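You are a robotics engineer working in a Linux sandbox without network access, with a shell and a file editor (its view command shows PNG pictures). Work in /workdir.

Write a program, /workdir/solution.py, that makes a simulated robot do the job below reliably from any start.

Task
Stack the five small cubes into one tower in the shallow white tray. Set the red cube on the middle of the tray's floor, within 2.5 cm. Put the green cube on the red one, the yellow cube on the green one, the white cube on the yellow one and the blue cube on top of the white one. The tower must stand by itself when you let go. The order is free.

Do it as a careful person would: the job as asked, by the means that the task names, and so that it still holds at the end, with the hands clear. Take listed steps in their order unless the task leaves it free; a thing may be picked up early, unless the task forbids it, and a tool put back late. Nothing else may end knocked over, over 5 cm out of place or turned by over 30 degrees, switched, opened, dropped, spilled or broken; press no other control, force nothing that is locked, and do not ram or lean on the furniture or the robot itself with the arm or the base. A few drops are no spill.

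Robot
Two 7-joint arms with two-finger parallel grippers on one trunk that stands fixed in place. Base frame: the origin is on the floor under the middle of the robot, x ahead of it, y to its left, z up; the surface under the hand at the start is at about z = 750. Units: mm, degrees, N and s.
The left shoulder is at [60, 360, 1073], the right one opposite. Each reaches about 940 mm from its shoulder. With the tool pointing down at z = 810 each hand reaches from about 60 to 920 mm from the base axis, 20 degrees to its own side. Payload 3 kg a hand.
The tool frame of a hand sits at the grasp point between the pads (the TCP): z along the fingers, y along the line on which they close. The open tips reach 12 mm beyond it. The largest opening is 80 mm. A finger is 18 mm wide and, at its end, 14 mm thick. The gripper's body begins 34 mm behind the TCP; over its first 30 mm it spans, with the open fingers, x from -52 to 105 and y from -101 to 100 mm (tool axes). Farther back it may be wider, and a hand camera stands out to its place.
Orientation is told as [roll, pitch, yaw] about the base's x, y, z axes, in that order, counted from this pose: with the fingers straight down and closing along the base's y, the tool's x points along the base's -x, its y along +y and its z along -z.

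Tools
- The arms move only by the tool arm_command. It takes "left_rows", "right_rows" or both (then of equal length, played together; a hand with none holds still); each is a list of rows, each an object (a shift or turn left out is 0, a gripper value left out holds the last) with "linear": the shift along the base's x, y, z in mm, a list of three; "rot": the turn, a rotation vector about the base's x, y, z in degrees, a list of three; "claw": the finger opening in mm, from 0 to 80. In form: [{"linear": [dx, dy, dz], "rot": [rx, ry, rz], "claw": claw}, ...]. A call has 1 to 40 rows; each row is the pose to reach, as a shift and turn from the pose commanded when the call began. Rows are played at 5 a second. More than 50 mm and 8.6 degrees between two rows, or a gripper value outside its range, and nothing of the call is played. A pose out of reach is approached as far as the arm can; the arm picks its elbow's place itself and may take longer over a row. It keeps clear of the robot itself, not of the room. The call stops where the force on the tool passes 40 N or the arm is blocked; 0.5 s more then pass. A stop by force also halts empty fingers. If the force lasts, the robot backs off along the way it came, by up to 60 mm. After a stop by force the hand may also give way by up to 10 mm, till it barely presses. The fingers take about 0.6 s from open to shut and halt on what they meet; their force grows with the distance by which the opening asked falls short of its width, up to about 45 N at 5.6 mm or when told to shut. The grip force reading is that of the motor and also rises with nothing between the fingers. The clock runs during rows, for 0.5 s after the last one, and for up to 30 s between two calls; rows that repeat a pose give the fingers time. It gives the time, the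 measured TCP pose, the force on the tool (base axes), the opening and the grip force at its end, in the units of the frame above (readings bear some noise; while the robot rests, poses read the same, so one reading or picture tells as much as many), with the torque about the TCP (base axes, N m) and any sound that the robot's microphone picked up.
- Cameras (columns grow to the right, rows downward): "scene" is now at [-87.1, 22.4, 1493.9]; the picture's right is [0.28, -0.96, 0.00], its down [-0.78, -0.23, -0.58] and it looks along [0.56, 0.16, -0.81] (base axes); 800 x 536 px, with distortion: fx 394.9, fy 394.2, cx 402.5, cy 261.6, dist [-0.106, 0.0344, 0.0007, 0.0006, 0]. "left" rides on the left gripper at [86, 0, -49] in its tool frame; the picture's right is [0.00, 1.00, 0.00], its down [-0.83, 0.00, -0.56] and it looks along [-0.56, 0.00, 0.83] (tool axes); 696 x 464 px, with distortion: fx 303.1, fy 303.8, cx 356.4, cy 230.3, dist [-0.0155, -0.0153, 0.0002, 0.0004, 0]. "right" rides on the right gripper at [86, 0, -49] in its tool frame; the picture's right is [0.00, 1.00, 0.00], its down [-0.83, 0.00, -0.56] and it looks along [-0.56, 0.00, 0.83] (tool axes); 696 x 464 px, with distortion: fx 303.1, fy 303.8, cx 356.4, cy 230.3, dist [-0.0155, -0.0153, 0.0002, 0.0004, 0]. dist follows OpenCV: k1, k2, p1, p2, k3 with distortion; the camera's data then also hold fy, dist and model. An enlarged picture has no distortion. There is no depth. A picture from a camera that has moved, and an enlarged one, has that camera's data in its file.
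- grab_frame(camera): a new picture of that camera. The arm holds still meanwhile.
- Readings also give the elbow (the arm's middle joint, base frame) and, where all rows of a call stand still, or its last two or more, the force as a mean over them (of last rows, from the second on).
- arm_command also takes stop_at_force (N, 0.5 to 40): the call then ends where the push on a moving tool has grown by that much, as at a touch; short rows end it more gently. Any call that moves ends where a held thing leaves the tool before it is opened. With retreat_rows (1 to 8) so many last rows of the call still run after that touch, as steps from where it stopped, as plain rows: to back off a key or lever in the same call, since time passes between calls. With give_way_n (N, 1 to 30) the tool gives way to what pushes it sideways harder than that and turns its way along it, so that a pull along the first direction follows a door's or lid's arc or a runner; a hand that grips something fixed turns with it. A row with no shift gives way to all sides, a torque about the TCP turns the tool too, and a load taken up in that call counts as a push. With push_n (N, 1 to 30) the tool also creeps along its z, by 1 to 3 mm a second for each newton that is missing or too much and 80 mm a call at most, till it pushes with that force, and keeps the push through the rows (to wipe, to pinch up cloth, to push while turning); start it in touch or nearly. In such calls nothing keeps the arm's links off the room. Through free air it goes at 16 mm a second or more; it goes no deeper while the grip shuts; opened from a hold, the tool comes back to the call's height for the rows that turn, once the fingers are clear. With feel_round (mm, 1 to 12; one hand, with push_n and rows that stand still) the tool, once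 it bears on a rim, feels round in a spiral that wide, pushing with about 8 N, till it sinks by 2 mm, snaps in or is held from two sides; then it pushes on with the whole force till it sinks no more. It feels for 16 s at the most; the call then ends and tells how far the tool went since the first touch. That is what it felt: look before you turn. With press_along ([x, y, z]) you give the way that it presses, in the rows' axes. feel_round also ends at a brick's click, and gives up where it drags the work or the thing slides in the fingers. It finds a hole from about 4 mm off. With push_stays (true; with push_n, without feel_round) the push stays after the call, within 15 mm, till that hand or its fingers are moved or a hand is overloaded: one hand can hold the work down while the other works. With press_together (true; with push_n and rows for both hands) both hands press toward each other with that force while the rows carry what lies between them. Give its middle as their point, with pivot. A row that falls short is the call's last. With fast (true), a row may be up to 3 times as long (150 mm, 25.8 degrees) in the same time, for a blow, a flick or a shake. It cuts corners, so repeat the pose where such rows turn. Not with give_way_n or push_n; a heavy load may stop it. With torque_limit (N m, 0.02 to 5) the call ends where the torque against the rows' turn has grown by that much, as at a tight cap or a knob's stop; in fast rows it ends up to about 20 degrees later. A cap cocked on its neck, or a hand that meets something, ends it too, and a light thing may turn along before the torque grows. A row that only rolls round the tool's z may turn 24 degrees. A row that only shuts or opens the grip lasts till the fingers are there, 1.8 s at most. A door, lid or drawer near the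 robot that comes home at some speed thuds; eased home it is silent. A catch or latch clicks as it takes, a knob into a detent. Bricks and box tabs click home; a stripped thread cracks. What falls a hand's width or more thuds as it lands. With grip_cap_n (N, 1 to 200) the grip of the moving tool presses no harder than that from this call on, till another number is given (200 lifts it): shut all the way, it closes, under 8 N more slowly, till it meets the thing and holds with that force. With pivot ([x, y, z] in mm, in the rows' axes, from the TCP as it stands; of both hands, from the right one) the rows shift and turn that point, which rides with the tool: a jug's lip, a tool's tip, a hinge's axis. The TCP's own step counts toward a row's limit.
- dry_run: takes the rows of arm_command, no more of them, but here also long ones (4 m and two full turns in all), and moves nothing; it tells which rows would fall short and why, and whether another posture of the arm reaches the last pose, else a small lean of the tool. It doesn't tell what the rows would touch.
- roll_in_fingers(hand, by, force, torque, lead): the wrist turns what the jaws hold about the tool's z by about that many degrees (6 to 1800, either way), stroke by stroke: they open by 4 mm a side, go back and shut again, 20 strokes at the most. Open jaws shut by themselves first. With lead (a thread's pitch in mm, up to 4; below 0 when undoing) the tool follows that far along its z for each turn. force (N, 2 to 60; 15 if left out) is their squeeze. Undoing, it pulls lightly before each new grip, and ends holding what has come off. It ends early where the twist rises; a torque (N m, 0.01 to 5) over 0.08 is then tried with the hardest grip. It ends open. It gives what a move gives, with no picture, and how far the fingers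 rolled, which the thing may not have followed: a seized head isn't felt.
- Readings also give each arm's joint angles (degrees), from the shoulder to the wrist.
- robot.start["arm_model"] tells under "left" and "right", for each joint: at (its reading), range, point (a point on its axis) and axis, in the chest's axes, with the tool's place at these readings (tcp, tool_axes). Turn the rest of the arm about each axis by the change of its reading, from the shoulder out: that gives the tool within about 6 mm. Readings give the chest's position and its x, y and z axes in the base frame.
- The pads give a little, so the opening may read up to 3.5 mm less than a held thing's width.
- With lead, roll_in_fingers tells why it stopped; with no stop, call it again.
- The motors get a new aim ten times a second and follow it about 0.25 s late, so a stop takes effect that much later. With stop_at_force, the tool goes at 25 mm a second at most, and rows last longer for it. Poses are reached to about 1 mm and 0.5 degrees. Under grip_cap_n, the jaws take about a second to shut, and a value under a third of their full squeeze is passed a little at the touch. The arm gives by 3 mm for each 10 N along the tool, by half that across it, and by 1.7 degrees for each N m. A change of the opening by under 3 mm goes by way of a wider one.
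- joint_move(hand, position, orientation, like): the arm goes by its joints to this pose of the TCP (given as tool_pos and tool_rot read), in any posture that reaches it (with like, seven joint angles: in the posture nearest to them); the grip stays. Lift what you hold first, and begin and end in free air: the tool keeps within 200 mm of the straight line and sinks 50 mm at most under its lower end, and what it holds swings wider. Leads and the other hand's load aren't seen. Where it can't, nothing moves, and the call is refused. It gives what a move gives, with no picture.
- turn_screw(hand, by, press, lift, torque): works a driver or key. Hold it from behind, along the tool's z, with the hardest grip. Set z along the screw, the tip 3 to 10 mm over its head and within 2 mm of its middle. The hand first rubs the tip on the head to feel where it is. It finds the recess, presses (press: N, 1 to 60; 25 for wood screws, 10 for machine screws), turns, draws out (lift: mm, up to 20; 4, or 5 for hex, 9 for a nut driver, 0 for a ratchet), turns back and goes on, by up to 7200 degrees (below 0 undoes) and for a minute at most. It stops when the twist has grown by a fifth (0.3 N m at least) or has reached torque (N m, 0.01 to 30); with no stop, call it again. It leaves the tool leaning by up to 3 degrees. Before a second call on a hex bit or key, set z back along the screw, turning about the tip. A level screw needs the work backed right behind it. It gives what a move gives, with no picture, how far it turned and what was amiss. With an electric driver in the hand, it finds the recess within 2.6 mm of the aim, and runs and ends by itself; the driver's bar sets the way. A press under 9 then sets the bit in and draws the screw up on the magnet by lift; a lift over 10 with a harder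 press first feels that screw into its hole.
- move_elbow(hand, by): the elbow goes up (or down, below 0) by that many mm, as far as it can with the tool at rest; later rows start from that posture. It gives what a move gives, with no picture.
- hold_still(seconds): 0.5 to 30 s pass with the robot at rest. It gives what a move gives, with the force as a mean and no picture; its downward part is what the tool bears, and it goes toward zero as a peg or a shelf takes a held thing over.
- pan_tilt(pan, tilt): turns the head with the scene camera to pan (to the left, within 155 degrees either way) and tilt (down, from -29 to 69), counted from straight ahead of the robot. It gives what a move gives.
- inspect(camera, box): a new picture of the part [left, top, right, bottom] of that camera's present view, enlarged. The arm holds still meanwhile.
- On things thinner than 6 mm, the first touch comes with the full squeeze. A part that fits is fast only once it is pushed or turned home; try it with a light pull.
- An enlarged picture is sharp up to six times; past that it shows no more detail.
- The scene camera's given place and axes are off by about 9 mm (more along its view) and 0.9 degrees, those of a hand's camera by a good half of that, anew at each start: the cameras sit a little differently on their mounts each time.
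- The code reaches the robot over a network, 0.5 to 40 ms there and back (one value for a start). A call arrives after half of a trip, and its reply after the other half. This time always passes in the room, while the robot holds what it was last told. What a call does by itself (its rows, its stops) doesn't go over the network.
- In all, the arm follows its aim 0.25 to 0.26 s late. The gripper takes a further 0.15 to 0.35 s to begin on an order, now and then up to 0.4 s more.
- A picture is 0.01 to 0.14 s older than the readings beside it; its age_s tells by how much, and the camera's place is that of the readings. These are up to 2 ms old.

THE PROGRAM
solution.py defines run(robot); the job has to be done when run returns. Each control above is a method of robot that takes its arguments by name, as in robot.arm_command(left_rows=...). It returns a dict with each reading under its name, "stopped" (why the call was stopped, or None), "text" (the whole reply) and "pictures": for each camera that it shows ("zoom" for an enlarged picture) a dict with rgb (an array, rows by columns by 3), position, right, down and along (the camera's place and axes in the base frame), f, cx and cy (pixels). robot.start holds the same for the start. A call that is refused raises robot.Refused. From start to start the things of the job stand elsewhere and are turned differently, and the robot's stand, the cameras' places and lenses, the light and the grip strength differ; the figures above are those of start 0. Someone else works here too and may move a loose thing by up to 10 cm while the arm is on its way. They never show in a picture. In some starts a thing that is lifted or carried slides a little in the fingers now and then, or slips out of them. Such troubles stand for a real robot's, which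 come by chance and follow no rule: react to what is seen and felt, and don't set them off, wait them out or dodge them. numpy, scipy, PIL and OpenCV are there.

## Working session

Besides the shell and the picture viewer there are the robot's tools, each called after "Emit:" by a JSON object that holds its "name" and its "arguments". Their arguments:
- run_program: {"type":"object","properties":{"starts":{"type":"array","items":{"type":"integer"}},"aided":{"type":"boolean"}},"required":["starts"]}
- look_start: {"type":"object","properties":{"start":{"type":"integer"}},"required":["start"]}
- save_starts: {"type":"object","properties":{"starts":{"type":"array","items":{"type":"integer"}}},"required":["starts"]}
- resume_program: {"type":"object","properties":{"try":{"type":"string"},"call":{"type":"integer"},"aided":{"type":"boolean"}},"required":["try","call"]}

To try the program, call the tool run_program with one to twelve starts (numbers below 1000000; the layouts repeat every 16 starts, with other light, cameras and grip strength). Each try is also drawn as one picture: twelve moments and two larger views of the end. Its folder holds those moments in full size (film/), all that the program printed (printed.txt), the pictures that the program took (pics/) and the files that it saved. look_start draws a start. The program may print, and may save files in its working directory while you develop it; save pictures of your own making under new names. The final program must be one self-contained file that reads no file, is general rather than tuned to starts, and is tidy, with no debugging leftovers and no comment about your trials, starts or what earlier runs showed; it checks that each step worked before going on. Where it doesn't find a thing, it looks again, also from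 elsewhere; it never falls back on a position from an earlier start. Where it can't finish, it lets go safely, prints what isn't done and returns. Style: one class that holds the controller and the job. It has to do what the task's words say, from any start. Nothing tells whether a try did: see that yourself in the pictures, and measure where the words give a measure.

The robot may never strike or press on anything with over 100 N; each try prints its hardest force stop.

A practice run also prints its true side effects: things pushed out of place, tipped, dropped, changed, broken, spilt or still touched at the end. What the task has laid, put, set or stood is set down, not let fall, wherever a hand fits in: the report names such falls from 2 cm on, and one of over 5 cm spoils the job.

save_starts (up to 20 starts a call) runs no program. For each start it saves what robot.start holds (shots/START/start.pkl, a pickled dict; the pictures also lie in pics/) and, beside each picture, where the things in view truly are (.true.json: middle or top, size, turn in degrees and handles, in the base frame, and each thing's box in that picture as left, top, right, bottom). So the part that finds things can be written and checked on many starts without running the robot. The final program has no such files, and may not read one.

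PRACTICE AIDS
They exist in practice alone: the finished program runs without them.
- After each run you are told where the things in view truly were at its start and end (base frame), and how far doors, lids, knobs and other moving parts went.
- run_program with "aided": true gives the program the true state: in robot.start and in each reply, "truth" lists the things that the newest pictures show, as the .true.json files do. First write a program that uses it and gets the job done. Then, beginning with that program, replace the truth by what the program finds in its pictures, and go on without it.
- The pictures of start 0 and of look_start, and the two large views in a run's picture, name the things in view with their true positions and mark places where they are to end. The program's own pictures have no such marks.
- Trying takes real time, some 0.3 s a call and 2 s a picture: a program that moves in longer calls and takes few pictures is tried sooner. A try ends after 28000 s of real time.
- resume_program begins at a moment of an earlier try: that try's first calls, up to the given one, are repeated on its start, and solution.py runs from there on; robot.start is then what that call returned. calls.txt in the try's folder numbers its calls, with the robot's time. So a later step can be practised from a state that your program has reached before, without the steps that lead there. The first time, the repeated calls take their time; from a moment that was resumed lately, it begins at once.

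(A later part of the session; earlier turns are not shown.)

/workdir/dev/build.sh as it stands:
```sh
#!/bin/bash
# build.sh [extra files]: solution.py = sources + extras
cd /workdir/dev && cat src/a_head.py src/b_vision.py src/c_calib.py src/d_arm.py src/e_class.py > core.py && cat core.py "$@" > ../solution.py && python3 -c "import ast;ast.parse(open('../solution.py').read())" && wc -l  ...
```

```bash
cd /workdir/dev && sed -n 1,330p src/e_class.py
```

```text
# ---------------------------------------------------------------- the controller and the job

class TowerBuilder:
    """Moves the robot, keeps track of the things and builds the tower, with one hand at a time.

    A step that fails raises RuntimeError; all things are then looked at anew before the next one.
    LookupError means that there is no way to go on.
    """

    def __init__(self, robot):
        self.robot = robot
        self.readings = robot.start
        self.hand = "left"            # the hand at work
        self.hold = None              # the cube in it: colour, offset in the tool frame, tilt
        self.mounts = {}              # hand -> its camera's error
        self.things = {}              # name -> box, as last seen
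        self.unsure = set(THINGS)     # the things that have to be looked at
        self.stacked = set()          # the cubes that the hand has set down on the tower
        self.blocked = set()          # cubes that wait for others to be taken out of the way
        self.bare = []                # places on the table where a cube can be set aside
        self.tried = []               # poses at which the fingers have gone down to grasp

    # ------------------------------------------------------------ the job

    def run(self):
        try:
            self.build()
            print("The tower stands:", ", ".join(ORDER))
        except LookupError as reason:
            print(f"Not done, as {reason}. Still to stack: {', '.join(ORDER[self.standing():]) or 'nothing'}")
        self.withdraw()

    def build(self):
        for _ in range(MOST_STEPS):
            try:
                if self.hold:
                    self.set_aside()
                if len(self.mounts) < len(SIDES):
                    self.survey()
                self.take_stock()
                if self.standing() == len(ORDER):
                    return
                self.advance()
            except (RuntimeError, ValueError, self.robot.Refused) as mishap:
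                print(f"Looking again: {mishap}")
                self.unsure = set(THINGS)
        raise LookupError("too many steps have failed")

    def standing(self):
        """How many cubes stand in the tray as they should."""
        below, leeway = self.things.get("tray"), 19 if len(self.stacked) > 1 else 10
        for level, colour in enumerate(ORDER):
            cube = self.things.get(colour)
            if (colour not in self.stacked or apart(cube, below) > leeway or lean_of(cube) > 5
                    or abs(cube.centre[2] - level_height(level)) > 10):
                return level
            below, leeway = cube, 8
        return len(ORDER)

    def advance(self):
        """Moves one cube: the next one onto the tower, or else one that is in its way aside."""
        level = self.standing()
        colour, goal, grasp = self.plan_move(level)
        self.use(grasp.hand)
        self.set_opening(grasp.opening)
        self.travel(grasp.pose + 60 * RISE)
        self.measure(self.look(), colour)
        grasp = self.best_grasp(colour, goal, like=grasp)
        if not grasp or grasp.blockers:
            return   # the cube has moved meanwhile, so the move is planned anew
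        self.pick(colour, grasp)
        if grasp.direct:
            self.stack(level)
        else:
            self.set_aside()

    def plan_move(self, level):
        """The cube to move now, its goal on the tower (None where it has to go aside) and the grasp."""
        strays = [colour for colour in ORDER[level + 1:]
                  if colour in self.blocked or apart(self.things[colour], self.things["tray"]) < 100]
        colour, goal = (self.highest(strays), None) if strays else (ORDER[level], self.tower_goal(level))
        waiting = set()
        while True:
            grasp = self.best_grasp(colour, goal, waiting)
            if not grasp:
                self.measure(self.look_at(self.things[colour].centre, 0, 220), colour)
                grasp = self.best_grasp(colour, goal, waiting)
            if not grasp:
                raise LookupError(f"no hand can get at the {colour} cube")
            if not grasp.blockers:
                self.blocked = (self.blocked | waiting) - {colour}
                return colour, goal, grasp
            waiting.add(colour)
            colour, goal = self.highest(grasp.blockers), None

    def highest(self, names):
        return max(sorted(names), key=lambda name: self.things[name].centre[2] if name in self.things else 0)

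    def tower_goal(self, level):
        below = self.things[THINGS[level]]
        return make_box(np.r_[below.centre[:2], level_height(level)], turn_by(yaw_of(below) * UP))

    def withdraw(self):
        """Sets down what is still held, right beneath the hand, and takes the hand away."""
        try:
            if self.hold:
                pose = self.pose()
                self.follow([pose - (pose[2] - TABLE_Z - CUBE / 4) * RISE], pace=3, stop_at_force=3)
                self.release()
            self.park()
        except (RuntimeError, self.robot.Refused) as mishap:
            print(f"The {self.hand} hand is not clear: {mishap}")

    # ------------------------------------------------------------ picking

    def best_grasp(self, colour, goal, waiting=(), like=None):
        """The handiest grasp, if need be among those like a given one, or None. It should lead on to
        the goal directly, and no cube should block it; the waiting cubes must not."""
        grasps = [grasp for grasp in grasps_of(self.things[colour])
                  if not like or grasp.hand == like.hand and norm(grasp.pose - like.pose) < 25]
        for grasp in grasps:
            grasp.direct = bool(goal) and -20 < grasp.tilt and any(
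                np.isfinite(strain(grasp.hand, pose) + strain(grasp.hand, pose + 60 * RISE))
                for pose in set_down_poses(grasp.hand, grasp, goal))
            grasp.cost += 100 * (not grasp.direct) + 25 * sum(norm(grasp.pose - pose) < 25 for pose in self.tried)
        solids, best = self.solids(but=colour), None
        for grasp in sorted(grasps, key=lambda grasp: grasp.cost):
            if best and grasp.cost > best.cost:
                break
            tightness, grasp.blockers = self.crowding(grasp.hand, grasp.pose, grasp.opening, solids)
            grasp.cost += tightness + 300 * len(grasp.blockers)
            if not grasp.blockers & {"table", "tray", *waiting} and (not best or grasp.cost < best.cost):
                best = grasp
        return best

    def solids(self, but=None):
        return {name: solid_points(box) for name, box in self.things.items() if name != but}

    @staticmethod
    def crowding(hand, pose, opening, solids):
        """A cost for how near the arm comes to things at this pose, and those that it would touch."""
        boxes = arm_boxes(hand, pose, opening)
        gaps = {name: gap_between(boxes, points) for name, points in solids.items()}
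        gaps["table"] = min(box_points(box)[:, 2].min() for box in boxes) - TABLE_Z
        return 2 * max(0, 10 - min(gaps.values())), {name for name, gap in gaps.items() if gap < 4}

    def pick(self, colour, grasp):
        """Takes the cube that the hand hovers over."""
        cube = self.things[colour]
        self.set_opening(grasp.opening)
        self.tried.append(grasp.pose)
        if not self.lower(grasp.pose):
            raise RuntimeError(f"the hand met something on its way down to the {colour} cube")
        self.check_arrival(grasp.pose, 6)
        between = self.refit(self.look(), colour, cube)
        if between.score < 0.4 or apart(between, cube) > 6:
            raise RuntimeError(f"the {colour} cube is no longer between the fingers")
        self.set_opening(0)
        if not -4 < self.read("opening") - CUBE < 1.2 + grasp.skew / 4:
            self.set_opening(grasp.opening)
            raise RuntimeError(f"the fingers did not close on the {colour} cube alone")
        self.hold = SimpleNamespace(colour=colour, offset=grasp.offset, tilt=grasp.tilt)
        self.stacked.discard(colour)
        del self.things[colour]
        if cube.centre[2] < TABLE_Z + CUBE / 2 + 1.5:
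            self.bare.append(np.r_[cube.centre[:2], TABLE_Z + CUBE / 2])

    # ------------------------------------------------------------ setting down

    def stack(self, level):
        """Sets the held cube on the tower, aiming by what the camera shows from right above it."""
        for _ in range(5):
            aim = self.set_down_pose(self.tower_goal(level))
            self.travel(aim + 30 * RISE)
            if self.pose()[2] > aim[2] + 45 and not self.lower(aim + 40 * RISE):
                raise RuntimeError("something stands in the way")
            view = self.look()
            view.hidden.append(self.measure_hold(view))
            self.measure(view, THINGS[level])
            if self.standing() != level:
                raise RuntimeError("the tower is not as it was")
            goal = self.tower_goal(level)
            pose = self.set_down_pose(goal)
            if norm(pose - aim) > 15 or not self.touch_down(pose):
                continue
            cube = self.measure_hold(self.look())
            if apart(cube, goal) < 3.5 and abs(cube.centre[2] - goal.centre[2]) < 6 and lean_of(cube) < 3.5:
                print(f"Set the {self.hold.colour} cube on the {ORDER[level - 1] + ' one' if level else 'tray'}")
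                self.stacked.add(self.hold.colour)
                self.release()
                self.unsure.update(THINGS[:level + 2])
                return
        raise RuntimeError(f"the {self.hold.colour} cube would not come to rest in its place")

    def set_aside(self):
        """Sets the held cube on a free place of the table."""
        pose = self.free_pose()
        self.travel(pose + 40 * RISE)
        if not self.touch_down(pose) or self.pose()[2] > pose[2] + 25:
            self.bare = [place for place in self.bare if norm(place - pose[:3]) > 60]
            raise RuntimeError(f"the {self.hold.colour} cube did not meet the table where it should")
        print(f"Set the {self.hold.colour} cube aside")
        self.release()

    def free_pose(self):
        """The pose that sets the held cube down well clear of all things, handy for both arms."""
        hold = SimpleNamespace(offset=self.hold.offset, tilt=np.clip(self.hold.tilt, min(GRASP_TILTS), max(GRASP_TILTS)))
        tray, here = self.things["tray"].centre, self.pose()

        def cost(place):
            room = min(norm(place[:2] - box.centre[:2]) for box in self.things.values())
            reaches = [stretch(hand, np.r_[place, 0, 0]) for hand in SIDES]
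            return (20 * max(0, 100 - room) + 10 * max(0, 190 - norm(place - tray)) + norm(place - here[:3]) / 10
                    + max(0, max(reaches) - 660) + max(0, 330 - min(reaches)))

        for place in sorted(self.bare, key=cost):
            pose = self.best_pose(hold, make_box(place, turn_by(heading(self.hand, place) * UP)))
            if pose is not None:
                return pose
        raise LookupError("there is no free place on the table")

    def set_down_pose(self, goal):
        pose = self.best_pose(self.hold, goal)
        if pose is None:
            raise RuntimeError(f"the {self.hold.colour} cube can't be brought to its place as it is held")
        return pose

    def best_pose(self, hold, goal):
        """The handiest pose that brings the held cube to the goal and touches nothing, or None."""
        solids, yaw, best, least = self.solids(), self.pose()[3], None, np.inf
        for pose in set_down_poses(self.hand, hold, goal):
            cost = strain(self.hand, pose) + abs(pose[3] - yaw) / 6
            if cost < least:
                tightness, blockers = self.crowding(self.hand, pose, RELEASE_OPENING, solids)
                if not blockers and cost + tightness < least:
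                    best, least = pose, cost + tightness
        return best

    def touch_down(self, pose):
        """Lowers the held cube, gently at the last, to about that pose. Returns whether it came to rest."""
        if not self.lower(pose + 7 * RISE):
            return True
        self.settle(pose + 7 * RISE)
        here = self.pose()
        return not self.follow([np.r_[here[:2], pose[2] - 10, here[3:]]], pace=1, stop_at_force=3)

    def release(self):
        self.end_hold()
        self.set_opening(RELEASE_OPENING)

    def end_hold(self):
        """Notes that the held cube leaves the fingers here, and returns its colour."""
        hold, self.hold = self.hold, None
        self.things[hold.colour] = held_box(*self.tool(), hold)
        self.unsure.add(hold.colour)
        return hold.colour

    # ------------------------------------------------------------ finding the things

    def survey(self):
        """A first look at the table, and the calibration of the hands' cameras."""
        view = self.overlook()
        self.bare = bare_places(view)
        for name in sorted(self.unsure):
            self.things.update((name, box) for box in self.fit_anywhere(view, name)[:1] if box.score > 0.3)
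        for hand in SIDES:
            if hand not in self.mounts:
                self.calibrate(hand)

    def calibrate(self, hand):
        self.use(hand)
        handy = np.array([550, 150 * SIDES[hand], TABLE_Z + CUBE / 2])
        cubes = [box.centre for box in self.things.values() if is_cube(box)]
        for middle in sorted(cubes, key=lambda place: norm(place - handy))[:2] + [handy]:
            middle = np.r_[np.clip(middle[:2], handy[:2] - 150, handy[:2] + 150), handy[2]]
            views, sightings = [], []
            for shift in CALIBRATION_POSES:
                self.travel(within_reach(hand, np.r_[middle, heading(hand, middle), 0] + shift))
                views.append(self.look())
                sightings += [(views[-1], colour, box) for colour in ORDER
                              for box in self.fit_anywhere(views[-1], colour)[:1]
                              if box.score > TRUSTED and box.seen > 0.85]
            mount, kept = solve_mount(sightings)
            if max(sum(colour == seen for _, seen, _ in kept) for colour in ORDER) >= 3:
                self.mounts[hand] = mount
                self.things.update((colour, box) for _, colour, box in kept if colour in self.unsure)
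                for view in views:
                    self.review(remounted(view, mount))
                return
        raise RuntimeError(f"the {hand} camera did not see enough of the cubes")

    def take_stock(self):
        while self.unsure:
            self.find(self.highest(self.unsure))

    def find(self, name):
        """Looks for a thing until a hand's camera has it from near, following up what looks like it."""
        earlier, box = [], None
        for place, swing, distance in self.places_to_look(name):
            for _ in range(3):
                view = self.look_at(place, swing, distance)
                self.review(view)
                if name not in self.unsure:
                    return
                box = self.search(view, name, hint=box)
                if not box or box.score < LIKELY:
                    break
                if norm(box.centre - place) < 60 and self.beyond_doubt(name, box, earlier):
                    self.note(name, box)
                    return
                earlier.append(view)
                place, swing, distance = box.centre, 35 if swing <= 0 else -35, 240
        raise LookupError(f"{title(name)} is nowhere to be seen")

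    def beyond_doubt(self, name, box, earlier):
        """Whether the fit is good enough by itself, or one of the earlier views bears it out."""
        others = (self.fit(view, name, box, (5, 5, 0, 0, 0, 5)) for view in earlier)
        return box.score > CERTAIN or box.score > TRUSTED and any(
            other.score > FAIR and norm(other.centre - box.centre) < 6 for other in others)

    def places_to_look(self, name):
        """Where the thing was last seen, then where the head camera suspects it, then all over the
        table; each with the side to look from and the camera's distance."""
        if name in self.things:
            yield from ((self.things[name].centre, swing, 280) for swing in (0, 60, -60))
        yield from ((box.centre, 0, 280) for box in self.fit_anywhere(self.overlook(), name)[:2])
        for y, x in ((250, 450), (250, 800), (0, 800), (0, 400), (-300, 450), (-300, 800)):
            yield np.array([x, y, TABLE_Z + CUBE / 2]), 0, 400
```

```bash
cd /workdir/dev && sed -n 331,800p src/e_class.py; cat plans.txt; cat fault.py; cat harness.py
```

```text
    def note(self, name, box):
        self.things[name] = box
        self.unsure.discard(name)

    def review(self, view):
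        """Confirms, from the top down, the unsure things that the picture shows where they were."""
        names = self.unsure & set(self.things)
        while names:
            name = self.highest(names)
            names.remove(name)
            known = self.things[name]
            if norm(known.centre - view.position) > 450:
                continue
            covers = self.covers(view, name, known)
            if is_cube(known) and any(rests_on(cover, known) for cover in covers):
                if colour_share(view, name, open_sight(view, covers), known) > 0.6:
                    self.note(name, known)
            elif (box := self.refit(view, name, known)).score > CERTAIN:
                self.note(name, box)

    def measure(self, view, name):
        """The thing's box from this picture, which is expected to show it."""
        box = self.search(view, name)
        if not box or box.score < FAIR:
            raise RuntimeError(f"{title(name)} is not where it was")
        self.note(name, box)
        return box

    def measure_hold(self, view):
        """Finds out how the held cube now sits in the fingers, and returns its box."""
        place, turn = self.tool()
        cube = fit_box(altered(view, hidden=[]), self.hold.colour, held_box(place, turn, self.hold),
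                       (15, 3, 15, 0, 40, 0), (5, 3, 5, 1, 8, 1), axes=turn)
        if cube.score < 0.35:
            raise RuntimeError(f"the {self.hold.colour} cube has shifted too far in the fingers")
        top = turn.T @ top_of(cube)
        self.hold.offset, self.hold.tilt = turn.T @ (cube.centre - place), np.degrees(np.arctan2(-top[0], -top[2]))
        return cube

    def search(self, view, name, hint=None):
        """The best fit of the thing in the picture, or None."""
        return best_fit(self.fits(view, name, hint), enough=CERTAIN)

    def fits(self, view, name, hint):
        """Fits of the thing wherever it may be, the likelier places first and the odd ones marked down."""
        yield from (self.refit(view, name, guess) for guess in (self.things.get(name), hint) if guess)
        on_table = self.fit_anywhere(view, name)
        yield from on_table
        if name == "tray":
            return
        if tray := self.things.get("tray"):
            for x, y in itertools.product((-18, 18), (-40, 0, 40)):
                guess = make_box(self.tower_goal(0).centre + tray.turn @ (x, y, 0), tray.turn)
                yield self.fit(view, name, guess, (18, 18, 0, 0, 0, 45))
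        for cube in (self.things[colour] for colour in ORDER if colour in self.things and colour not in self.unsure):
            if cube.centre[2] > TABLE_Z + CUBE * 1.25:
                yield self.fit(view, name, make_box(cube.centre - CUBE * UP, cube.turn), (15, 15, 0, 0, 0, 45))
        for level in range(1, len(ORDER)):
            for box in self.fit_anywhere(view, name, level_height(level), count=2):
                yield altered(box, score=0.85 * box.score)
        for box in on_table[:2]:
            leaning = self.fit(view, name, shifted(box, 7 * np.r_[UP, 0, 0, 0]), (14, 14, 7, 30, 30, 45), lean=8)
            if -5 < box_points(leaning)[:, 2].min() - TABLE_Z < 12:
                yield altered(leaning, score=0.85 * leaning.score)

    def fit_anywhere(self, view, name, height=TABLE_Z + CUBE / 2, count=4):
        """Fits of the thing standing upright wherever its colour stands out, the best first."""
        half, height, turn = (TRAY_HALF, TRAY_Z, 90) if name == "tray" else (CUBE_HALF, height, 45)
        boxes = [self.fit(view, name, make_box(place, half=half), (12, 12, 0, 0, 0, turn))
                 for place in colour_spots(view, name, half, height, count) if name != "tray" or abs(place[1]) < 450]
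        return sorted(boxes, key=lambda box: -box.score)

    def refit(self, view, name, known):
        return self.fit(view, name, known, (15, 15, 0, 0, 0, 15))

    def fit(self, view, name, guess, spans, lean=1):
        slack = (5, 5, 3, lean, lean, 8) if is_cube(guess) else (5, 5, 1, 0.3, 0.3, 8)
        return fit_box(view, name, guess, spans, slack, self.covers(view, name, guess))

    def covers(self, view, name, box):
        """The surely placed cubes that may hide part of the box."""
        distance = norm(box.centre - view.position) if is_cube(box) else np.inf
        return [cube for colour, cube in self.things.items()
                if colour not in (name, "tray", *self.unsure) and norm(cube.centre - view.position) < distance]

    # ------------------------------------------------------------ the cameras

    def overlook(self):
        """The head camera's view of the table, with both arms out of its way."""
        self.park()
        self.hand = next(hand for hand in SIDES if hand != self.hand)
        self.park()
        self.readings = self.robot.pan_tilt(pan=0, tilt=45)
        return make_view(self.robot.grab_frame(camera="scene")["pictures"]["scene"])

    def look_at(self, place, swing, distance):
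        """A hand camera's view of the place, turned by swing from the way that its arm points."""
        options = []
        for hand, tilt in itertools.product(SIDES, (10, 0, 25, -15)):
            pose = np.r_[place, heading(hand, place) + swing, tilt]
            pose[:3] -= tool_turn(pose) @ (CAMERA_PLACE + distance * CAMERA_ALONG)
            pose = within_reach(hand, pose)
            options.append((strain(hand, pose) + 2 * abs(tilt - 10) + 20 * (hand != self.hand), hand, pose))
        _, hand, pose = min(options, key=lambda option: option[0])
        self.use(hand)
        self.travel(pose)
        return self.look()

    def look(self):
        picture = self.robot.grab_frame(camera=self.hand)["pictures"][self.hand]
        view = make_view(picture, self.mounts.get(self.hand, np.zeros(6)))
        view.hidden = finger_boxes(*self.tool(), self.read("opening"))
        return view

    # ------------------------------------------------------------ moving

    def read(self, name):
        return self.readings[f"{self.hand}_{name}"]

    def tool(self):
        """The measured place and axes of the tool."""
        turn = Rotation.from_euler("xyz", self.read("tool_rot"), degrees=True).as_matrix()
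        return np.array(self.read("tool_pos")), turn @ FINGERS_DOWN

    def pose(self):
        place, (_, pitch, yaw) = np.array(self.read("tool_pos")), self.read("tool_rot")
        return np.r_[place, unwound(self.hand, place, yaw), -pitch]

    def use(self, hand):
        if hand != self.hand:
            self.park()
            self.hand = hand

    def park(self):
        pose = np.array([400, 400 * SIDES[self.hand], 1030, 0, 0])
        if norm(self.pose() - pose) > 15:
            self.travel(pose)

    def above_things(self, pose):
        """The pose, raised as far as the hand and a cube in it need to pass over the things."""
        tops = [box.centre[2] + CUBE / 2 - max(0, norm(box.centre[:2] - pose[:2]) - 180)
                for box in self.things.values()]
        height = max([TABLE_Z + 35, *tops]) + 46 + (norm(self.hold.offset) if self.hold else 4)
        return within_reach(self.hand, pose + max(0, height - pose[2]) * RISE)

    def travel(self, goal):
        """Goes straight up out of the things, and then over them to the goal or to right above it."""
        start, goal = self.above_things(self.pose()), self.above_things(goal)
        path = [self.above_things(pose) for pose in np.linspace(start, goal, 30)]
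        risen = start[2] < self.pose()[2] + 5 or self.follow([start], pace=20)
        if not (risen and self.follow(path, pace=25 if self.hold else 40)):
            raise RuntimeError(f"the {self.hand} arm was stopped on its way")
        self.check_arrival(goal, 20)

    def lower(self, pose):
        """Goes right above the pose and feels its way down to it. Returns False where it met something."""
        self.settle(pose + (self.pose()[2] - pose[2]) * RISE)
        return self.follow([pose], pace=5, stop_at_force=5)

    def settle(self, pose):
        for _ in range(2):
            if norm(self.pose() - pose) > 1.5:
                self.follow([pose], pace=10)

    def check_arrival(self, pose, leeway):
        if norm(self.pose() - pose) > leeway:
            raise RuntimeError(f"the {self.hand} arm fell short")

    def follow(self, path, pace, **options):
        """Moves through the poses by at most pace mm a row, starting and ending gently. Returns False
        where the move was stopped."""
        path = np.vstack([self.pose(), path])
        moves = np.diff(path, axis=0)
        marks = np.r_[0, np.cumsum(np.maximum(norm(moves[:, :3]) / pace, norm(moves[:, 3:]) / 7) + 1e-6)]
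        calls = int(np.ceil(marks[-1] / 24))
        numbers = np.arange(1, np.ceil(marks[-1] / calls) + 3)
        eased = np.cumsum(np.minimum(np.minimum(numbers, numbers[::-1]), 3))
        for call in range(calls):
            progress = (call + eased / eased[-1]) * marks[-1] / calls
            poses = np.column_stack([np.interp(progress, marks, values) for values in path.T])
            place, turn = self.tool()
            turns = Rotation.from_matrix(tool_turn(poses) @ turn.T).as_rotvec(degrees=True)
            self.command([{"linear": shift.tolist(), "rot": rot.tolist()}
                          for shift, rot in zip(poses[:, :3] - place, turns)], **options)
            if self.readings["stopped"]:
                return False
        return True

    def set_opening(self, opening):
        if abs(self.read("opening") - opening) > 3:
            self.command([{"claw": opening}])

    def command(self, rows, **options):
        """Plays the rows, and notices where the held cube has left the fingers meanwhile."""
        self.readings = self.robot.arm_command(**{f"{self.hand}_rows": rows}, **options)
        if self.hold and self.read("opening") < CUBE - 6:
            raise RuntimeError(f"the {self.end_hold()} cube slipped out of the fingers")


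def run(robot):
    TowerBuilder(robot).run()
{
2: [('blind','green',6),('blind','white',5),('giveup','blue')],
3: [('headblind','all'),('slip','yellow',0.8),('slide','blue',0,-14,20)],
4: [('calfail','left'),('slipat','yellow',0,-22),('blind','blue',40)],
10: [('slip','green',0.3),('slip','blue',0.7)],
}

# ================= DEV: injected faults, chosen by the layout
import os, json as _json, glob as _glob
class Fault(Dev):
    def __init__(s, robot, plan):
        super().__init__(robot); s.plan = list(plan); T('PLAN', plan); _print('PLAN', plan)
    def due(s, kind, colour):
        for f in s.plan:
            if f[0] == kind and f[1] == colour:
                s.plan.remove(f); T('!!! FAULT', f); return f
    def truth(s, tag):
        if s.robot.truth:
            s.robot.grab_frame(camera='scene')
            T('    TRUTH', tag, [(t['name'][:7], np.round(t.get('centre', t.get('top'))).tolist(), round(wrap(t.get('yaw', 0), 90)), t.get('tilt')) for t in s.robot.truth if 'cube' in t['name'] and 'centre' in t])
    def drop(s):
        s.readings = s.robot.arm_command(**{f'{s.hand}_rows': [{'claw': 56}]})
        s.truth('after drop')
        s.command([{'claw': 0}])
    def travel(s, goal):
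        if s.hold:
            if f := s.due('slip', s.hold.colour):
                start = s.above_things(s.pose()); super().travel(start + f[2] * (s.above_things(goal) - start)); s.drop()
            if f := s.due('slipat', s.hold.colour):
                super().travel(goal + np.r_[f[2], f[3], 0, f[4] if len(f) > 4 else 0, 0]); s.drop()
        super().travel(goal)
    def touch_down(s, pose):
        if f := s.due('sliplow', s.hold.colour):
            s.lower(pose + np.r_[f[2], f[3], f[4], f[5] if len(f) > 5 else 0, 0]); s.drop()
        if f := s.due('late', s.hold.colour):      # as if it slid after it was measured
            pose = pose + np.r_[tool_turn(pose) @ (f[2], 0, f[3]), 0, f[4]]
        return super().touch_down(pose)
    def corrupt(s, name, f):
        names = [name] if name != 'tray' else ['tray'] + [c for c in ORDER if c in s.things and apart(s.things[c], s.things['tray']) < 40]
        for n in names: s.things[n] = shifted(s.things[n], np.r_[f[2], f[3], 0, 0, 0, f[4]])
    def plan_move(s, level):
        if f := s.due('moved', ORDER[level]): s.corrupt(ORDER[level], f)
        if f := s.due('traymoved', ORDER[level]): s.corrupt('tray', f)
        return super().plan_move(level)
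    def pick(s, colour, grasp):
        if f := s.due('movedlate', colour):
            s.corrupt(colour, f); grasp.pose = grasp.pose + np.r_[f[2], f[3], 0, f[4], 0]
        s.sliding = s.due('slide', colour)
        super().pick(colour, grasp)
    sliding = None
    def set_opening(s, o):
        if o == 0 and s.sliding:
            f, s.sliding = s.sliding, None; p = s.pose(); s.follow([p + np.r_[tool_turn(p) @ (f[2], 0, f[3]), 0, f[4]]], 5)
        super().set_opening(o)
    blind = {}
    def find(s, n):
        if f := s.due('blind', n):
            s.blind = {n: f[2]}; s.things[n] = shifted(s.things[n], np.r_[-100, -250 * np.sign(s.things[n].centre[1]), 0, 0, 0, 0])
        super().find(n)
    def look_at(s, *a):
        for n in s.blind: s.blind[n] -= 1
        return super().look_at(*a)
    def search(s, v, n, **k): return None if s.blind.get(n, -1) >= 0 else super().search(v, n, **k)
    def stack(s, l):
        if s.due('giveup', ORDER[l]): raise LookupError('of a test')
        super().stack(l)
    def survey(s):
        if f := s.due('headblind', 'all'):
            s.overlook(); s.bare = bare_places(s.overlook())
            for h in SIDES: s.calibrate(h)
        else: super().survey()
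    def calibrate(s, h):
        if s.due('calfail', h):
            for c in ORDER: s.things[c] = shifted(s.things[c], np.r_[300, 0, 0, 0, 0, 0])
        super().calibrate(h)
    def take_stock(s):
        todo = bool(s.unsure) and len(s.unsure) > 4
        super().take_stock()
        if todo: T('    STOCK', [(n, np.round(b.centre).tolist(), round(wrap(yaw_of(b), 90)), round(lean_of(b))) for n, b in s.things.items()], 'standing', s.standing())
def run(robot):
    plans = eval(open('/workdir/dev/plans.txt').read())
    key = np.r_[robot.start['left_tool_pos'], robot.start['right_tool_pos']]
    T(os.getcwd())
    lay = _json.load(open('/workdir/dev/layouts.json'))
    cubes = np.array([t['centre'][:2] for t in robot.start['truth'] if t['name'].startswith('small') and 'cube' in t['name']])
    k = min(range(16), key=lambda i: sum(norm(np.array(lay[i]) - c).min() for c in cubes))
    T('layout', k)
    Fault(robot, plans.get(k, [])).run()


# ================= DEV HARNESS (not part of the final program)
import pickle as _pickle, time as _time, copy as _copy, traceback as _tb
np.set_printoptions(suppress=True, precision=1, linewidth=200)
_f = open('trace.txt', 'w')
def T(*a): _f.write(' '.join(map(str, a)) + '\n'); _f.flush()
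_print = print
def print(*a):
    T('>>>', *a)
    if not str(a[0]).startswith('Set the') or 'aside' in str(a[0]): _print(*a)
def B(b): return 'None' if not b else f"{b.centre} yaw {wrap(yaw_of(b),90):.1f} lean {lean_of(b):.1f}" + (f" s {b.score:.2f} (m {b.match:.2f} c {b.colour:.2f} v {b.seen:.2f})" if hasattr(b, 'match') else '')
def plain(b): return dict(centre=b.centre, turn=b.turn, half=b.half)
class Counted:
    def __init__(s, robot): s._r = robot; s.n = 0; s.start = robot.start; s.Refused = robot.Refused; s.truth = robot.start.get('truth')
    def __getattr__(s, k):
        f = getattr(s._r, k)
        def g(**kw):
            s.n += 1; r = f(**kw); s.truth = r.get('truth', s.truth); return r
        return g
class Dev(TowerBuilder):
    def __init__(s, robot): super().__init__(Counted(robot)); s.log = []
    def command(s, rows, **o):
        p0 = s.pose(); want = p0[:3] + rows[-1].get('linear', 0)
        try: super().command(rows, **o)
        finally:
            r = s.readings
            extra = [l for l in r['text'].split('\n') if not l.startswith(('t:', 'left_', 'right_', 'chest', 'head')) and 'joints allow' not in l and l.strip()]
            T(f"  #{s.robot.n} t{r['t']:.0f} {s.hand[0]} n{len(rows)} {s.pose()} err {s.pose()[:3]-want} F {np.array(s.read('contact_force'))} o {s.read('opening')} g {s.read('grasp_force')}", o or '', str(extra)[:230] if extra else '')
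    def look(s):
        v = super().look(); T(f'  #{s.robot.n} look', s.hand)
        s.log.append(dict(n=s.robot.n, hand=s.hand, things={k: plain(b) for k, b in s.things.items()}, unsure=set(s.unsure), hold=s.hold and dict(vars(s.hold)), mount=s.mounts.get(s.hand), read={k: x for k, x in s.readings.items() if k not in ('pictures', 'truth')}, truth=s.robot.truth))
        return v
    def overlook(s): v = super().overlook(); T(f'  #{s.robot.n} overlook'); return v
    def note(s, n, b): T('    note', n, B(b)); super().note(n, b)
    def search(s, v, n, **k):
        t = _time.process_time(); b = super().search(v, n, **k); T('    search', n, B(b), f'{_time.process_time()-t:.1f}s'); return b
    def refit(s, v, n, k): b = super().refit(v, n, k); T('      refit', n, B(b)); return b
    def measure_hold(s, v): b = super().measure_hold(v); T('    hold', B(b), s.hold.offset, round(s.hold.tilt, 1)); return b
    def best_grasp(s, c, *a, **k):
        g = super().best_grasp(c, *a, **k); T('grasp' if not k else ' regrasp', c, *([g.hand, g.pose, 'open', g.opening, 'cost', round(g.cost), 'direct', g.direct, g.blockers, f'stretch {stretch(g.hand,g.pose):.0f}'] if g else [None])); return g
    def calibrate(s, h):
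        T('calibrate', h, {k: b.centre for k, b in s.things.items()}); super().calibrate(h); T('mount', s.mounts[h], 'unsure', s.unsure)
    def find(s, n): T('find', n); super().find(n)
    def stack(s, l): T('stack', l); super().stack(l)
    def set_aside(s): T('set_aside'); super().set_aside()
    def run(s):
        try: super().run()
        except Exception: T(_tb.format_exc()); raise
        finally: _pickle.dump(s.log, open('looks.pkl', 'wb')); T('cpu', _time.process_time())
def run(robot): Dev(robot).run()
```

```bash
cd /workdir/dev && cat > plans.txt <<'E'
{
2: [('giveup','yellow')],
}
E
./build.sh harness.py fault.py; awk 'length > 118 {print FILENAME": "FNR": "length}' src/*.py
```

```text
1056 core.py
src/c_calib.py: 16: 120
src/e_class.py: 209: 121
```

Emit:
{"name": "run_program", "arguments": {"starts": [18,266,239,212,246,204], "aided": true}}

```text
start 18: the program ran to its end; ended at 127 s after 73 calls; force stops 0; side effects: none; picture: runs/023_start18/film.png
truly, at the start (base frame, mm): small cube middle [495.0, 37.0, 770.0], turned 9.0 degrees; cube tray top [550.0, -100.0, 752.0], turned -94.0 degrees; small cube middle [729.0, -65.0, 770.0], turned -142.0 degrees; small cube middle [813.0, -244.0, 770.0], turned -70.0 degrees; small cube middle [545.0, 227.0, 770.0], turned 76.0 degrees; small blue cube middle [830.0, 243.0, 773.0], turned 170.0 degrees; cube tray middle [550.0, -100.0, 760.0], turned -90.0 degrees; mini screwdriver middle [761.0, 181.0, 756.0], turned -106.0 degrees; white ribbon connector middle [696.0, 383.0, 753.0], turned -85.0 degrees; near silicone mat middle [768.0, 163.0, 752.0], turned -88.0 degrees; white jumper ribbon middle [698.0, 458.0, 771.0]; purple jumper ribbon middle [726.0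, 472.0, 774.0]; purple ribbon connector middle [766.0, 443.0, 753.0], turned -8.0 degrees; violet ribbon plug middle [710.0, 506.0, 768.0], turned -89.0 degrees; navy ribbon plug middle [703.0, 511.0, 768.0], turned -89.0 degrees; white ribbon plug middle [721.0, 509.0, 768.0], turned -89.0 degrees
truly, at the end (base frame, mm): small cube middle [549.0, -99.0, 774.0], turned 0.0 degrees; cube tray top [550.0, -100.0, 752.0], turned -94.0 degrees; small cube middle [550.0, -100.0, 814.0], turned -180.0 degrees; small cube middle [812.0, -243.0, 770.0], turned -70.0 degrees; small cube middle [545.0, 227.0, 770.0], turned 76.0 degrees; small blue cube middle [830.0, 243.0, 773.0], turned 170.0 degrees; white jumper ribbon middle [698.0, 458.0, 771.0]; white ribbon connector middle [696.0, 383.0, 753.0], turned -85.0 degrees; purple jumper ribbon middle [726.0, 472.0, 774.0]; cube tray middle [550.0, -100.0, 760.0], turned -90.0 degrees; parts scale tare button middle [639.0, -670.0, 769.0], slid to -0.0 (shut 0.0, open 2.0); wired breadboard middle [741.0, 488.0, 756.0], turned -89.0 degrees
truly, parts that move: parts scale tare button slides from 0 (shut) to 2 (open) mm: -0 at the start, -0 to -0 on the way, -0 at the end
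PLAN [('giveup', 'yellow')]
Not done, as of a test. Still to stack: yellow, white, blue

start 266: the program ran to its end; ended at 265 s after 146 calls; force stops 0; side effects: none; picture: runs/023_start266/film.png
truly, at the start (base frame, mm): small cube middle [609.0, 75.0, 770.0], turned 4.0 degrees; cube tray top [650.0, -100.0, 752.0], turned -94.0 degrees; small cube middle [902.0, -93.0, 770.0], turned -29.0 degrees; small cube middle [842.0, -172.0, 770.0], turned 0.0 degrees; small cube middle [705.0, 285.0, 770.0], turned 163.0 degrees; small blue cube middle [927.0, 204.0, 773.0], turned -1.0 degrees; cube tray middle [650.0, -100.0, 760.0], turned -90.0 degrees; white ribbon connector middle [796.0, 383.0, 753.0], turned -85.0 degrees
truly, at the end (base frame, mm): small cube middle [650.0, -100.0, 774.0], turned 0.0 degrees; cube tray top [650.0, -100.0, 752.0], turned -94.0 degrees; small cube middle [650.0, -100.0, 814.0], turned 0.0 degrees; small cube middle [651.0, -101.0, 854.0], turned 0.0 degrees; small cube middle [650.0, -102.0, 894.0], turned 180.0 degrees; small blue cube middle [650.0, -102.0, 934.0], turned 0.0 degrees
truly, parts that move: coarse current knob turns from 0 (shut) to 270 (open) degrees: 27 at the start, 27 to 27 on the way, 27 at the end; fine current knob turns from 0 (shut) to 270 (open) degrees: 185 at the start, 185 to 185 on the way, 185 at the end
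PLAN []
Set the yellow cube aside
Set the green cube aside
The tower stands: red, green, yellow, white, blue

start 239: the program ran to its end; ended at 218 s after 128 calls; force stops 0; side effects: none; picture: runs/023_start239/film.png
truly, at the start (base frame, mm): small cube middle [396.0, 149.0, 770.0], turned -139.0 degrees; cube tray top [500.0, -100.0, 752.0], turned -94.0 degrees; small cube middle [694.0, -102.0, 770.0], turned -6.0 degrees; small cube middle [815.0, -277.0, 770.0], turned 171.0 degrees; small cube middle [532.0, 261.0, 770.0], turned -147.0 degrees; small blue cube middle [750.0, 161.0, 772.0], turned -113.0 degrees; cube tray middle [500.0, -100.0, 760.0], turned -90.0 degrees; mini screwdriver middle [711.0, 181.0, 756.0], turned -106.0 degrees; near silicone mat middle [718.0, 163.0, 752.0], turned -88.0 degrees; white ribbon connector middle [646.0, 383.0, 753.0], turned -85.0 degrees; white jumper ribbon middle [648.0, 458.0, 771.0]; purple jumper ribbon middle [676.0, 472.0, 774.0]; purple ribbon connector middle [716.0, 443.0, 753.0], turned -8.0 degrees; rainbow jumper ribbon middle [746.0, 466.0, 778.0]; green craft mat middle [722.0, 464.0, 751.0], turned -89.0 degrees; violet ribbon plug middle [660.0, 506.0, 768.0], turned -89.0 degrees
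truly, at the end (base frame, mm): small cube middle [501.0, -100.0, 774.0], turned -180.0 degrees; cube tray top [500.0, -100.0, 752.0], turned -94.0 degrees; small cube middle [502.0, -100.0, 814.0], turned 0.0 degrees; small cube middle [504.0, -101.0, 854.0], turned 180.0 degrees; small cube middle [504.0, -101.0, 894.0], turned 180.0 degrees; small blue cube middle [503.0, -101.0, 934.0], turned -89.0 degrees; white jumper ribbon middle [648.0, 458.0, 771.0]; purple jumper ribbon middle [676.0, 472.0, 774.0]; wired breadboard middle [691.0, 488.0, 756.0], turned -89.0 degrees; cube tray middle [500.0, -100.0, 760.0], turned -90.0 degrees; parts scale tare button middle [589.0, -670.0, 769.0], slid to -0.0 (shut 0.0, open 2.0); navy jumper ribbon middle [730.0, 509.0, 792.0]; controller board middle [696.0, 542.0, 760.0], turned 91.0 degrees; green craft mat middle [722.0, 464.0, 751.0], turned -89.0 degrees; violet jumper ribbon middle [743.0, 494.0, 784.0]; rainbow jumper ribbon middle [746.0, 466.0, 778.0]
truly, parts that move: parts scale tare button slides from 0 (shut) to 2 (open) mm: -0 at the start, -0 to -0 on the way, -0 at the end; coarse current knob turns from 0 (shut) to 270 (open) degrees: 27 at the start, 27 to 27 on the way, 27 at the end; fine current knob turns from 0 (shut) to 270 (open) degrees: 185 at the start, 185 to 185 on the way, 185 at the end
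PLAN []
The tower stands: red, green, yellow, white, blue

start 212: the program ran to its end; ended at 283 s after 148 calls; force stops 0; side effects: none; picture: runs/023_start212/film.png
truly, at the start (base frame, mm): small cube middle [496.0, 123.0, 770.0], turned -66.0 degrees; cube tray top [600.0, -150.0, 752.0], turned -94.0 degrees; small cube middle [751.0, -165.0, 770.0], turned 45.0 degrees; small cube middle [773.0, -303.0, 770.0], turned 119.0 degrees; small cube middle [613.0, 191.0, 770.0], turned -59.0 degrees; small blue cube middle [850.0, 111.0, 772.0], turned -113.0 degrees; cube tray middle [600.0, -150.0, 760.0], turned -90.0 degrees; white ribbon connector middle [746.0, 333.0, 753.0], turned -85.0 degrees; white jumper ribbon middle [748.0, 408.0, 771.0]; mini screwdriver middle [811.0, 131.0, 756.0], turned -106.0 degrees; purple jumper ribbon middle [776.0, 422.0, 774.0]; near silicone mat middle [818.0, 113.0, 752.0], turned -88.0 degrees; navy ribbon plug middle [753.0, 461.0, 768.0], turned -89.0 degrees; purple ribbon connector middle [816.0, 393.0, 753.0], turned -8.0 degrees; wired breadboard middle [791.0, 438.0, 756.0], turned -89.0 degrees; parts scale middle [775.0, -665.0, 759.0], turned -90.0 degrees
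truly, at the end (base frame, mm): small cube middle [600.0, -150.0, 774.0], turned -90.0 degrees; cube tray top [600.0, -150.0, 752.0], turned -94.0 degrees; small cube middle [600.0, -149.0, 814.0], turned 1.0 degrees; small cube middle [600.0, -148.0, 854.0], turned 91.0 degrees; small cube middle [600.0, -148.0, 894.0], turned -88.0 degrees; small blue cube middle [601.0, -149.0, 934.0], turned -89.0 degrees; cube tray middle [600.0, -150.0, 760.0], turned -90.0 degrees; white jumper ribbon middle [748.0, 408.0, 771.0]; white ribbon connector middle [746.0, 333.0, 753.0], turned -85.0 degrees
truly, parts that move: coarse current knob turns from 0 (shut) to 270 (open) degrees: 27 at the start, 27 to 27 on the way, 27 at the end; fine current knob turns from 0 (shut) to 270 (open) degrees: 185 at the start, 185 to 185 on the way, 185 at the end; coarse voltage knob turns from 0 (shut) to 270 (open) degrees: 40.5 at the start, 40.5 to 40.5 on the way, 40.5 at the end
PLAN []
Looking again: the blue cube is no longer between the fingers
The tower stands: red, green, yellow, white, blue

start 246: the program ran to its end; ended at 207 s after 123 calls; force stops 0; side effects: none; picture: runs/023_start246/film.png
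truly, at the start (base frame, mm): small cube middle [561.0, -19.0, 770.0], turned 3.0 degrees; cube tray top [600.0, -150.0, 752.0], turned -94.0 degrees; small cube middle [832.0, -159.0, 770.0], turned -119.0 degrees; small cube middle [902.0, -294.0, 770.0], turned 111.0 degrees; small cube middle [649.0, 60.0, 770.0], turned -160.0 degrees; small blue cube middle [850.0, 111.0, 772.0], turned -113.0 degrees; cube tray middle [600.0, -150.0, 760.0], turned -90.0 degrees; mini screwdriver middle [811.0, 131.0, 756.0], turned -106.0 degrees; near silicone mat middle [818.0, 113.0, 752.0], turned -88.0 degrees; white ribbon connector middle [746.0, 333.0, 753.0], turned -85.0 degrees; white jumper ribbon middle [748.0, 408.0, 771.0]; purple jumper ribbon middle [776.0, 422.0, 774.0]; purple ribbon connector middle [816.0, 393.0, 753.0], turned -8.0 degrees; violet ribbon plug middle [760.0, 456.0, 768.0], turned -89.0 degrees; navy ribbon plug middle [753.0, 461.0, 768.0], turned -89.0 degrees; white ribbon plug middle [771.0, 459.0, 768.0], turned -89.0 degrees
truly, at the end (base frame, mm): small cube middle [600.0, -151.0, 774.0], turned -1.0 degrees; cube tray top [600.0, -150.0, 752.0], turned -94.0 degrees; small cube middle [600.0, -151.0, 814.0], turned -91.0 degrees; small cube middle [601.0, -151.0, 854.0], turned 89.0 degrees; small cube middle [601.0, -152.0, 894.0], turned 179.0 degrees; small blue cube middle [600.0, -152.0, 934.0], turned -91.0 degrees; cube tray middle [600.0, -150.0, 760.0], turned -90.0 degrees; white jumper ribbon middle [748.0, 408.0, 771.0]; white ribbon connector middle [746.0, 333.0, 753.0], turned -85.0 degrees
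truly, parts that move: coarse current knob turns from 0 (shut) to 270 (open) degrees: 27 at the start, 27 to 27 on the way, 27 at the end
PLAN []
The tower stands: red, green, yellow, white, blue

start 204: the program ran to its end; ended at 208 s after 118 calls; force stops 0; side effects: none; picture: runs/023_start204/film.png
truly, at the start (base frame, mm): small cube middle [508.0, 106.0, 770.0], turned 11.0 degrees; cube tray top [600.0, -100.0, 752.0], turned -94.0 degrees; small cube middle [767.0, -151.0, 770.0], turned -154.0 degrees; small cube middle [745.0, -248.0, 770.0], turned 99.0 degrees; small cube middle [623.0, 184.0, 770.0], turned 19.0 degrees; small blue cube middle [850.0, 161.0, 772.0], turned -113.0 degrees; cube tray middle [600.0, -100.0, 760.0], turned -90.0 degrees; mini screwdriver middle [811.0, 181.0, 756.0], turned -106.0 degrees; near silicone mat middle [818.0, 163.0, 752.0], turned -88.0 degrees; white ribbon connector middle [746.0, 383.0, 753.0], turned -85.0 degrees; white jumper ribbon middle [748.0, 458.0, 771.0]; purple jumper ribbon middle [776.0, 472.0, 774.0]; purple ribbon connector middle [816.0, 443.0, 753.0], turned -8.0 degrees; rainbow jumper ribbon middle [846.0, 466.0, 778.0]; violet ribbon plug middle [760.0, 506.0, 768.0], turned -89.0 degrees; green craft mat middle [822.0, 464.0, 751.0], turned -89.0 degrees
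truly, at the end (base frame, mm): small cube middle [600.0, -100.0, 774.0], turned 0.0 degrees; cube tray top [600.0, -100.0, 752.0], turned -94.0 degrees; small cube middle [600.0, -100.0, 814.0], turned 180.0 degrees; small cube middle [601.0, -101.0, 854.0], turned 89.0 degrees; small cube middle [601.0, -101.0, 894.0], turned -1.0 degrees; small blue cube middle [601.0, -101.0, 934.0], turned -90.0 degrees; white jumper ribbon middle [748.0, 458.0, 771.0]; white ribbon connector middle [746.0, 383.0, 753.0], turned -85.0 degrees
truly, parts that move: coarse current knob turns from 0 (shut) to 270 (open) degrees: 27 at the start, 27 to 27 on the way, 27 at the end; fine current knob turns from 0 (shut) to 270 (open) degrees: 185 at the start, 185 to 185 on the way, 185 at the end
PLAN []
The tower stands: red, green, yellow, white, blue
```

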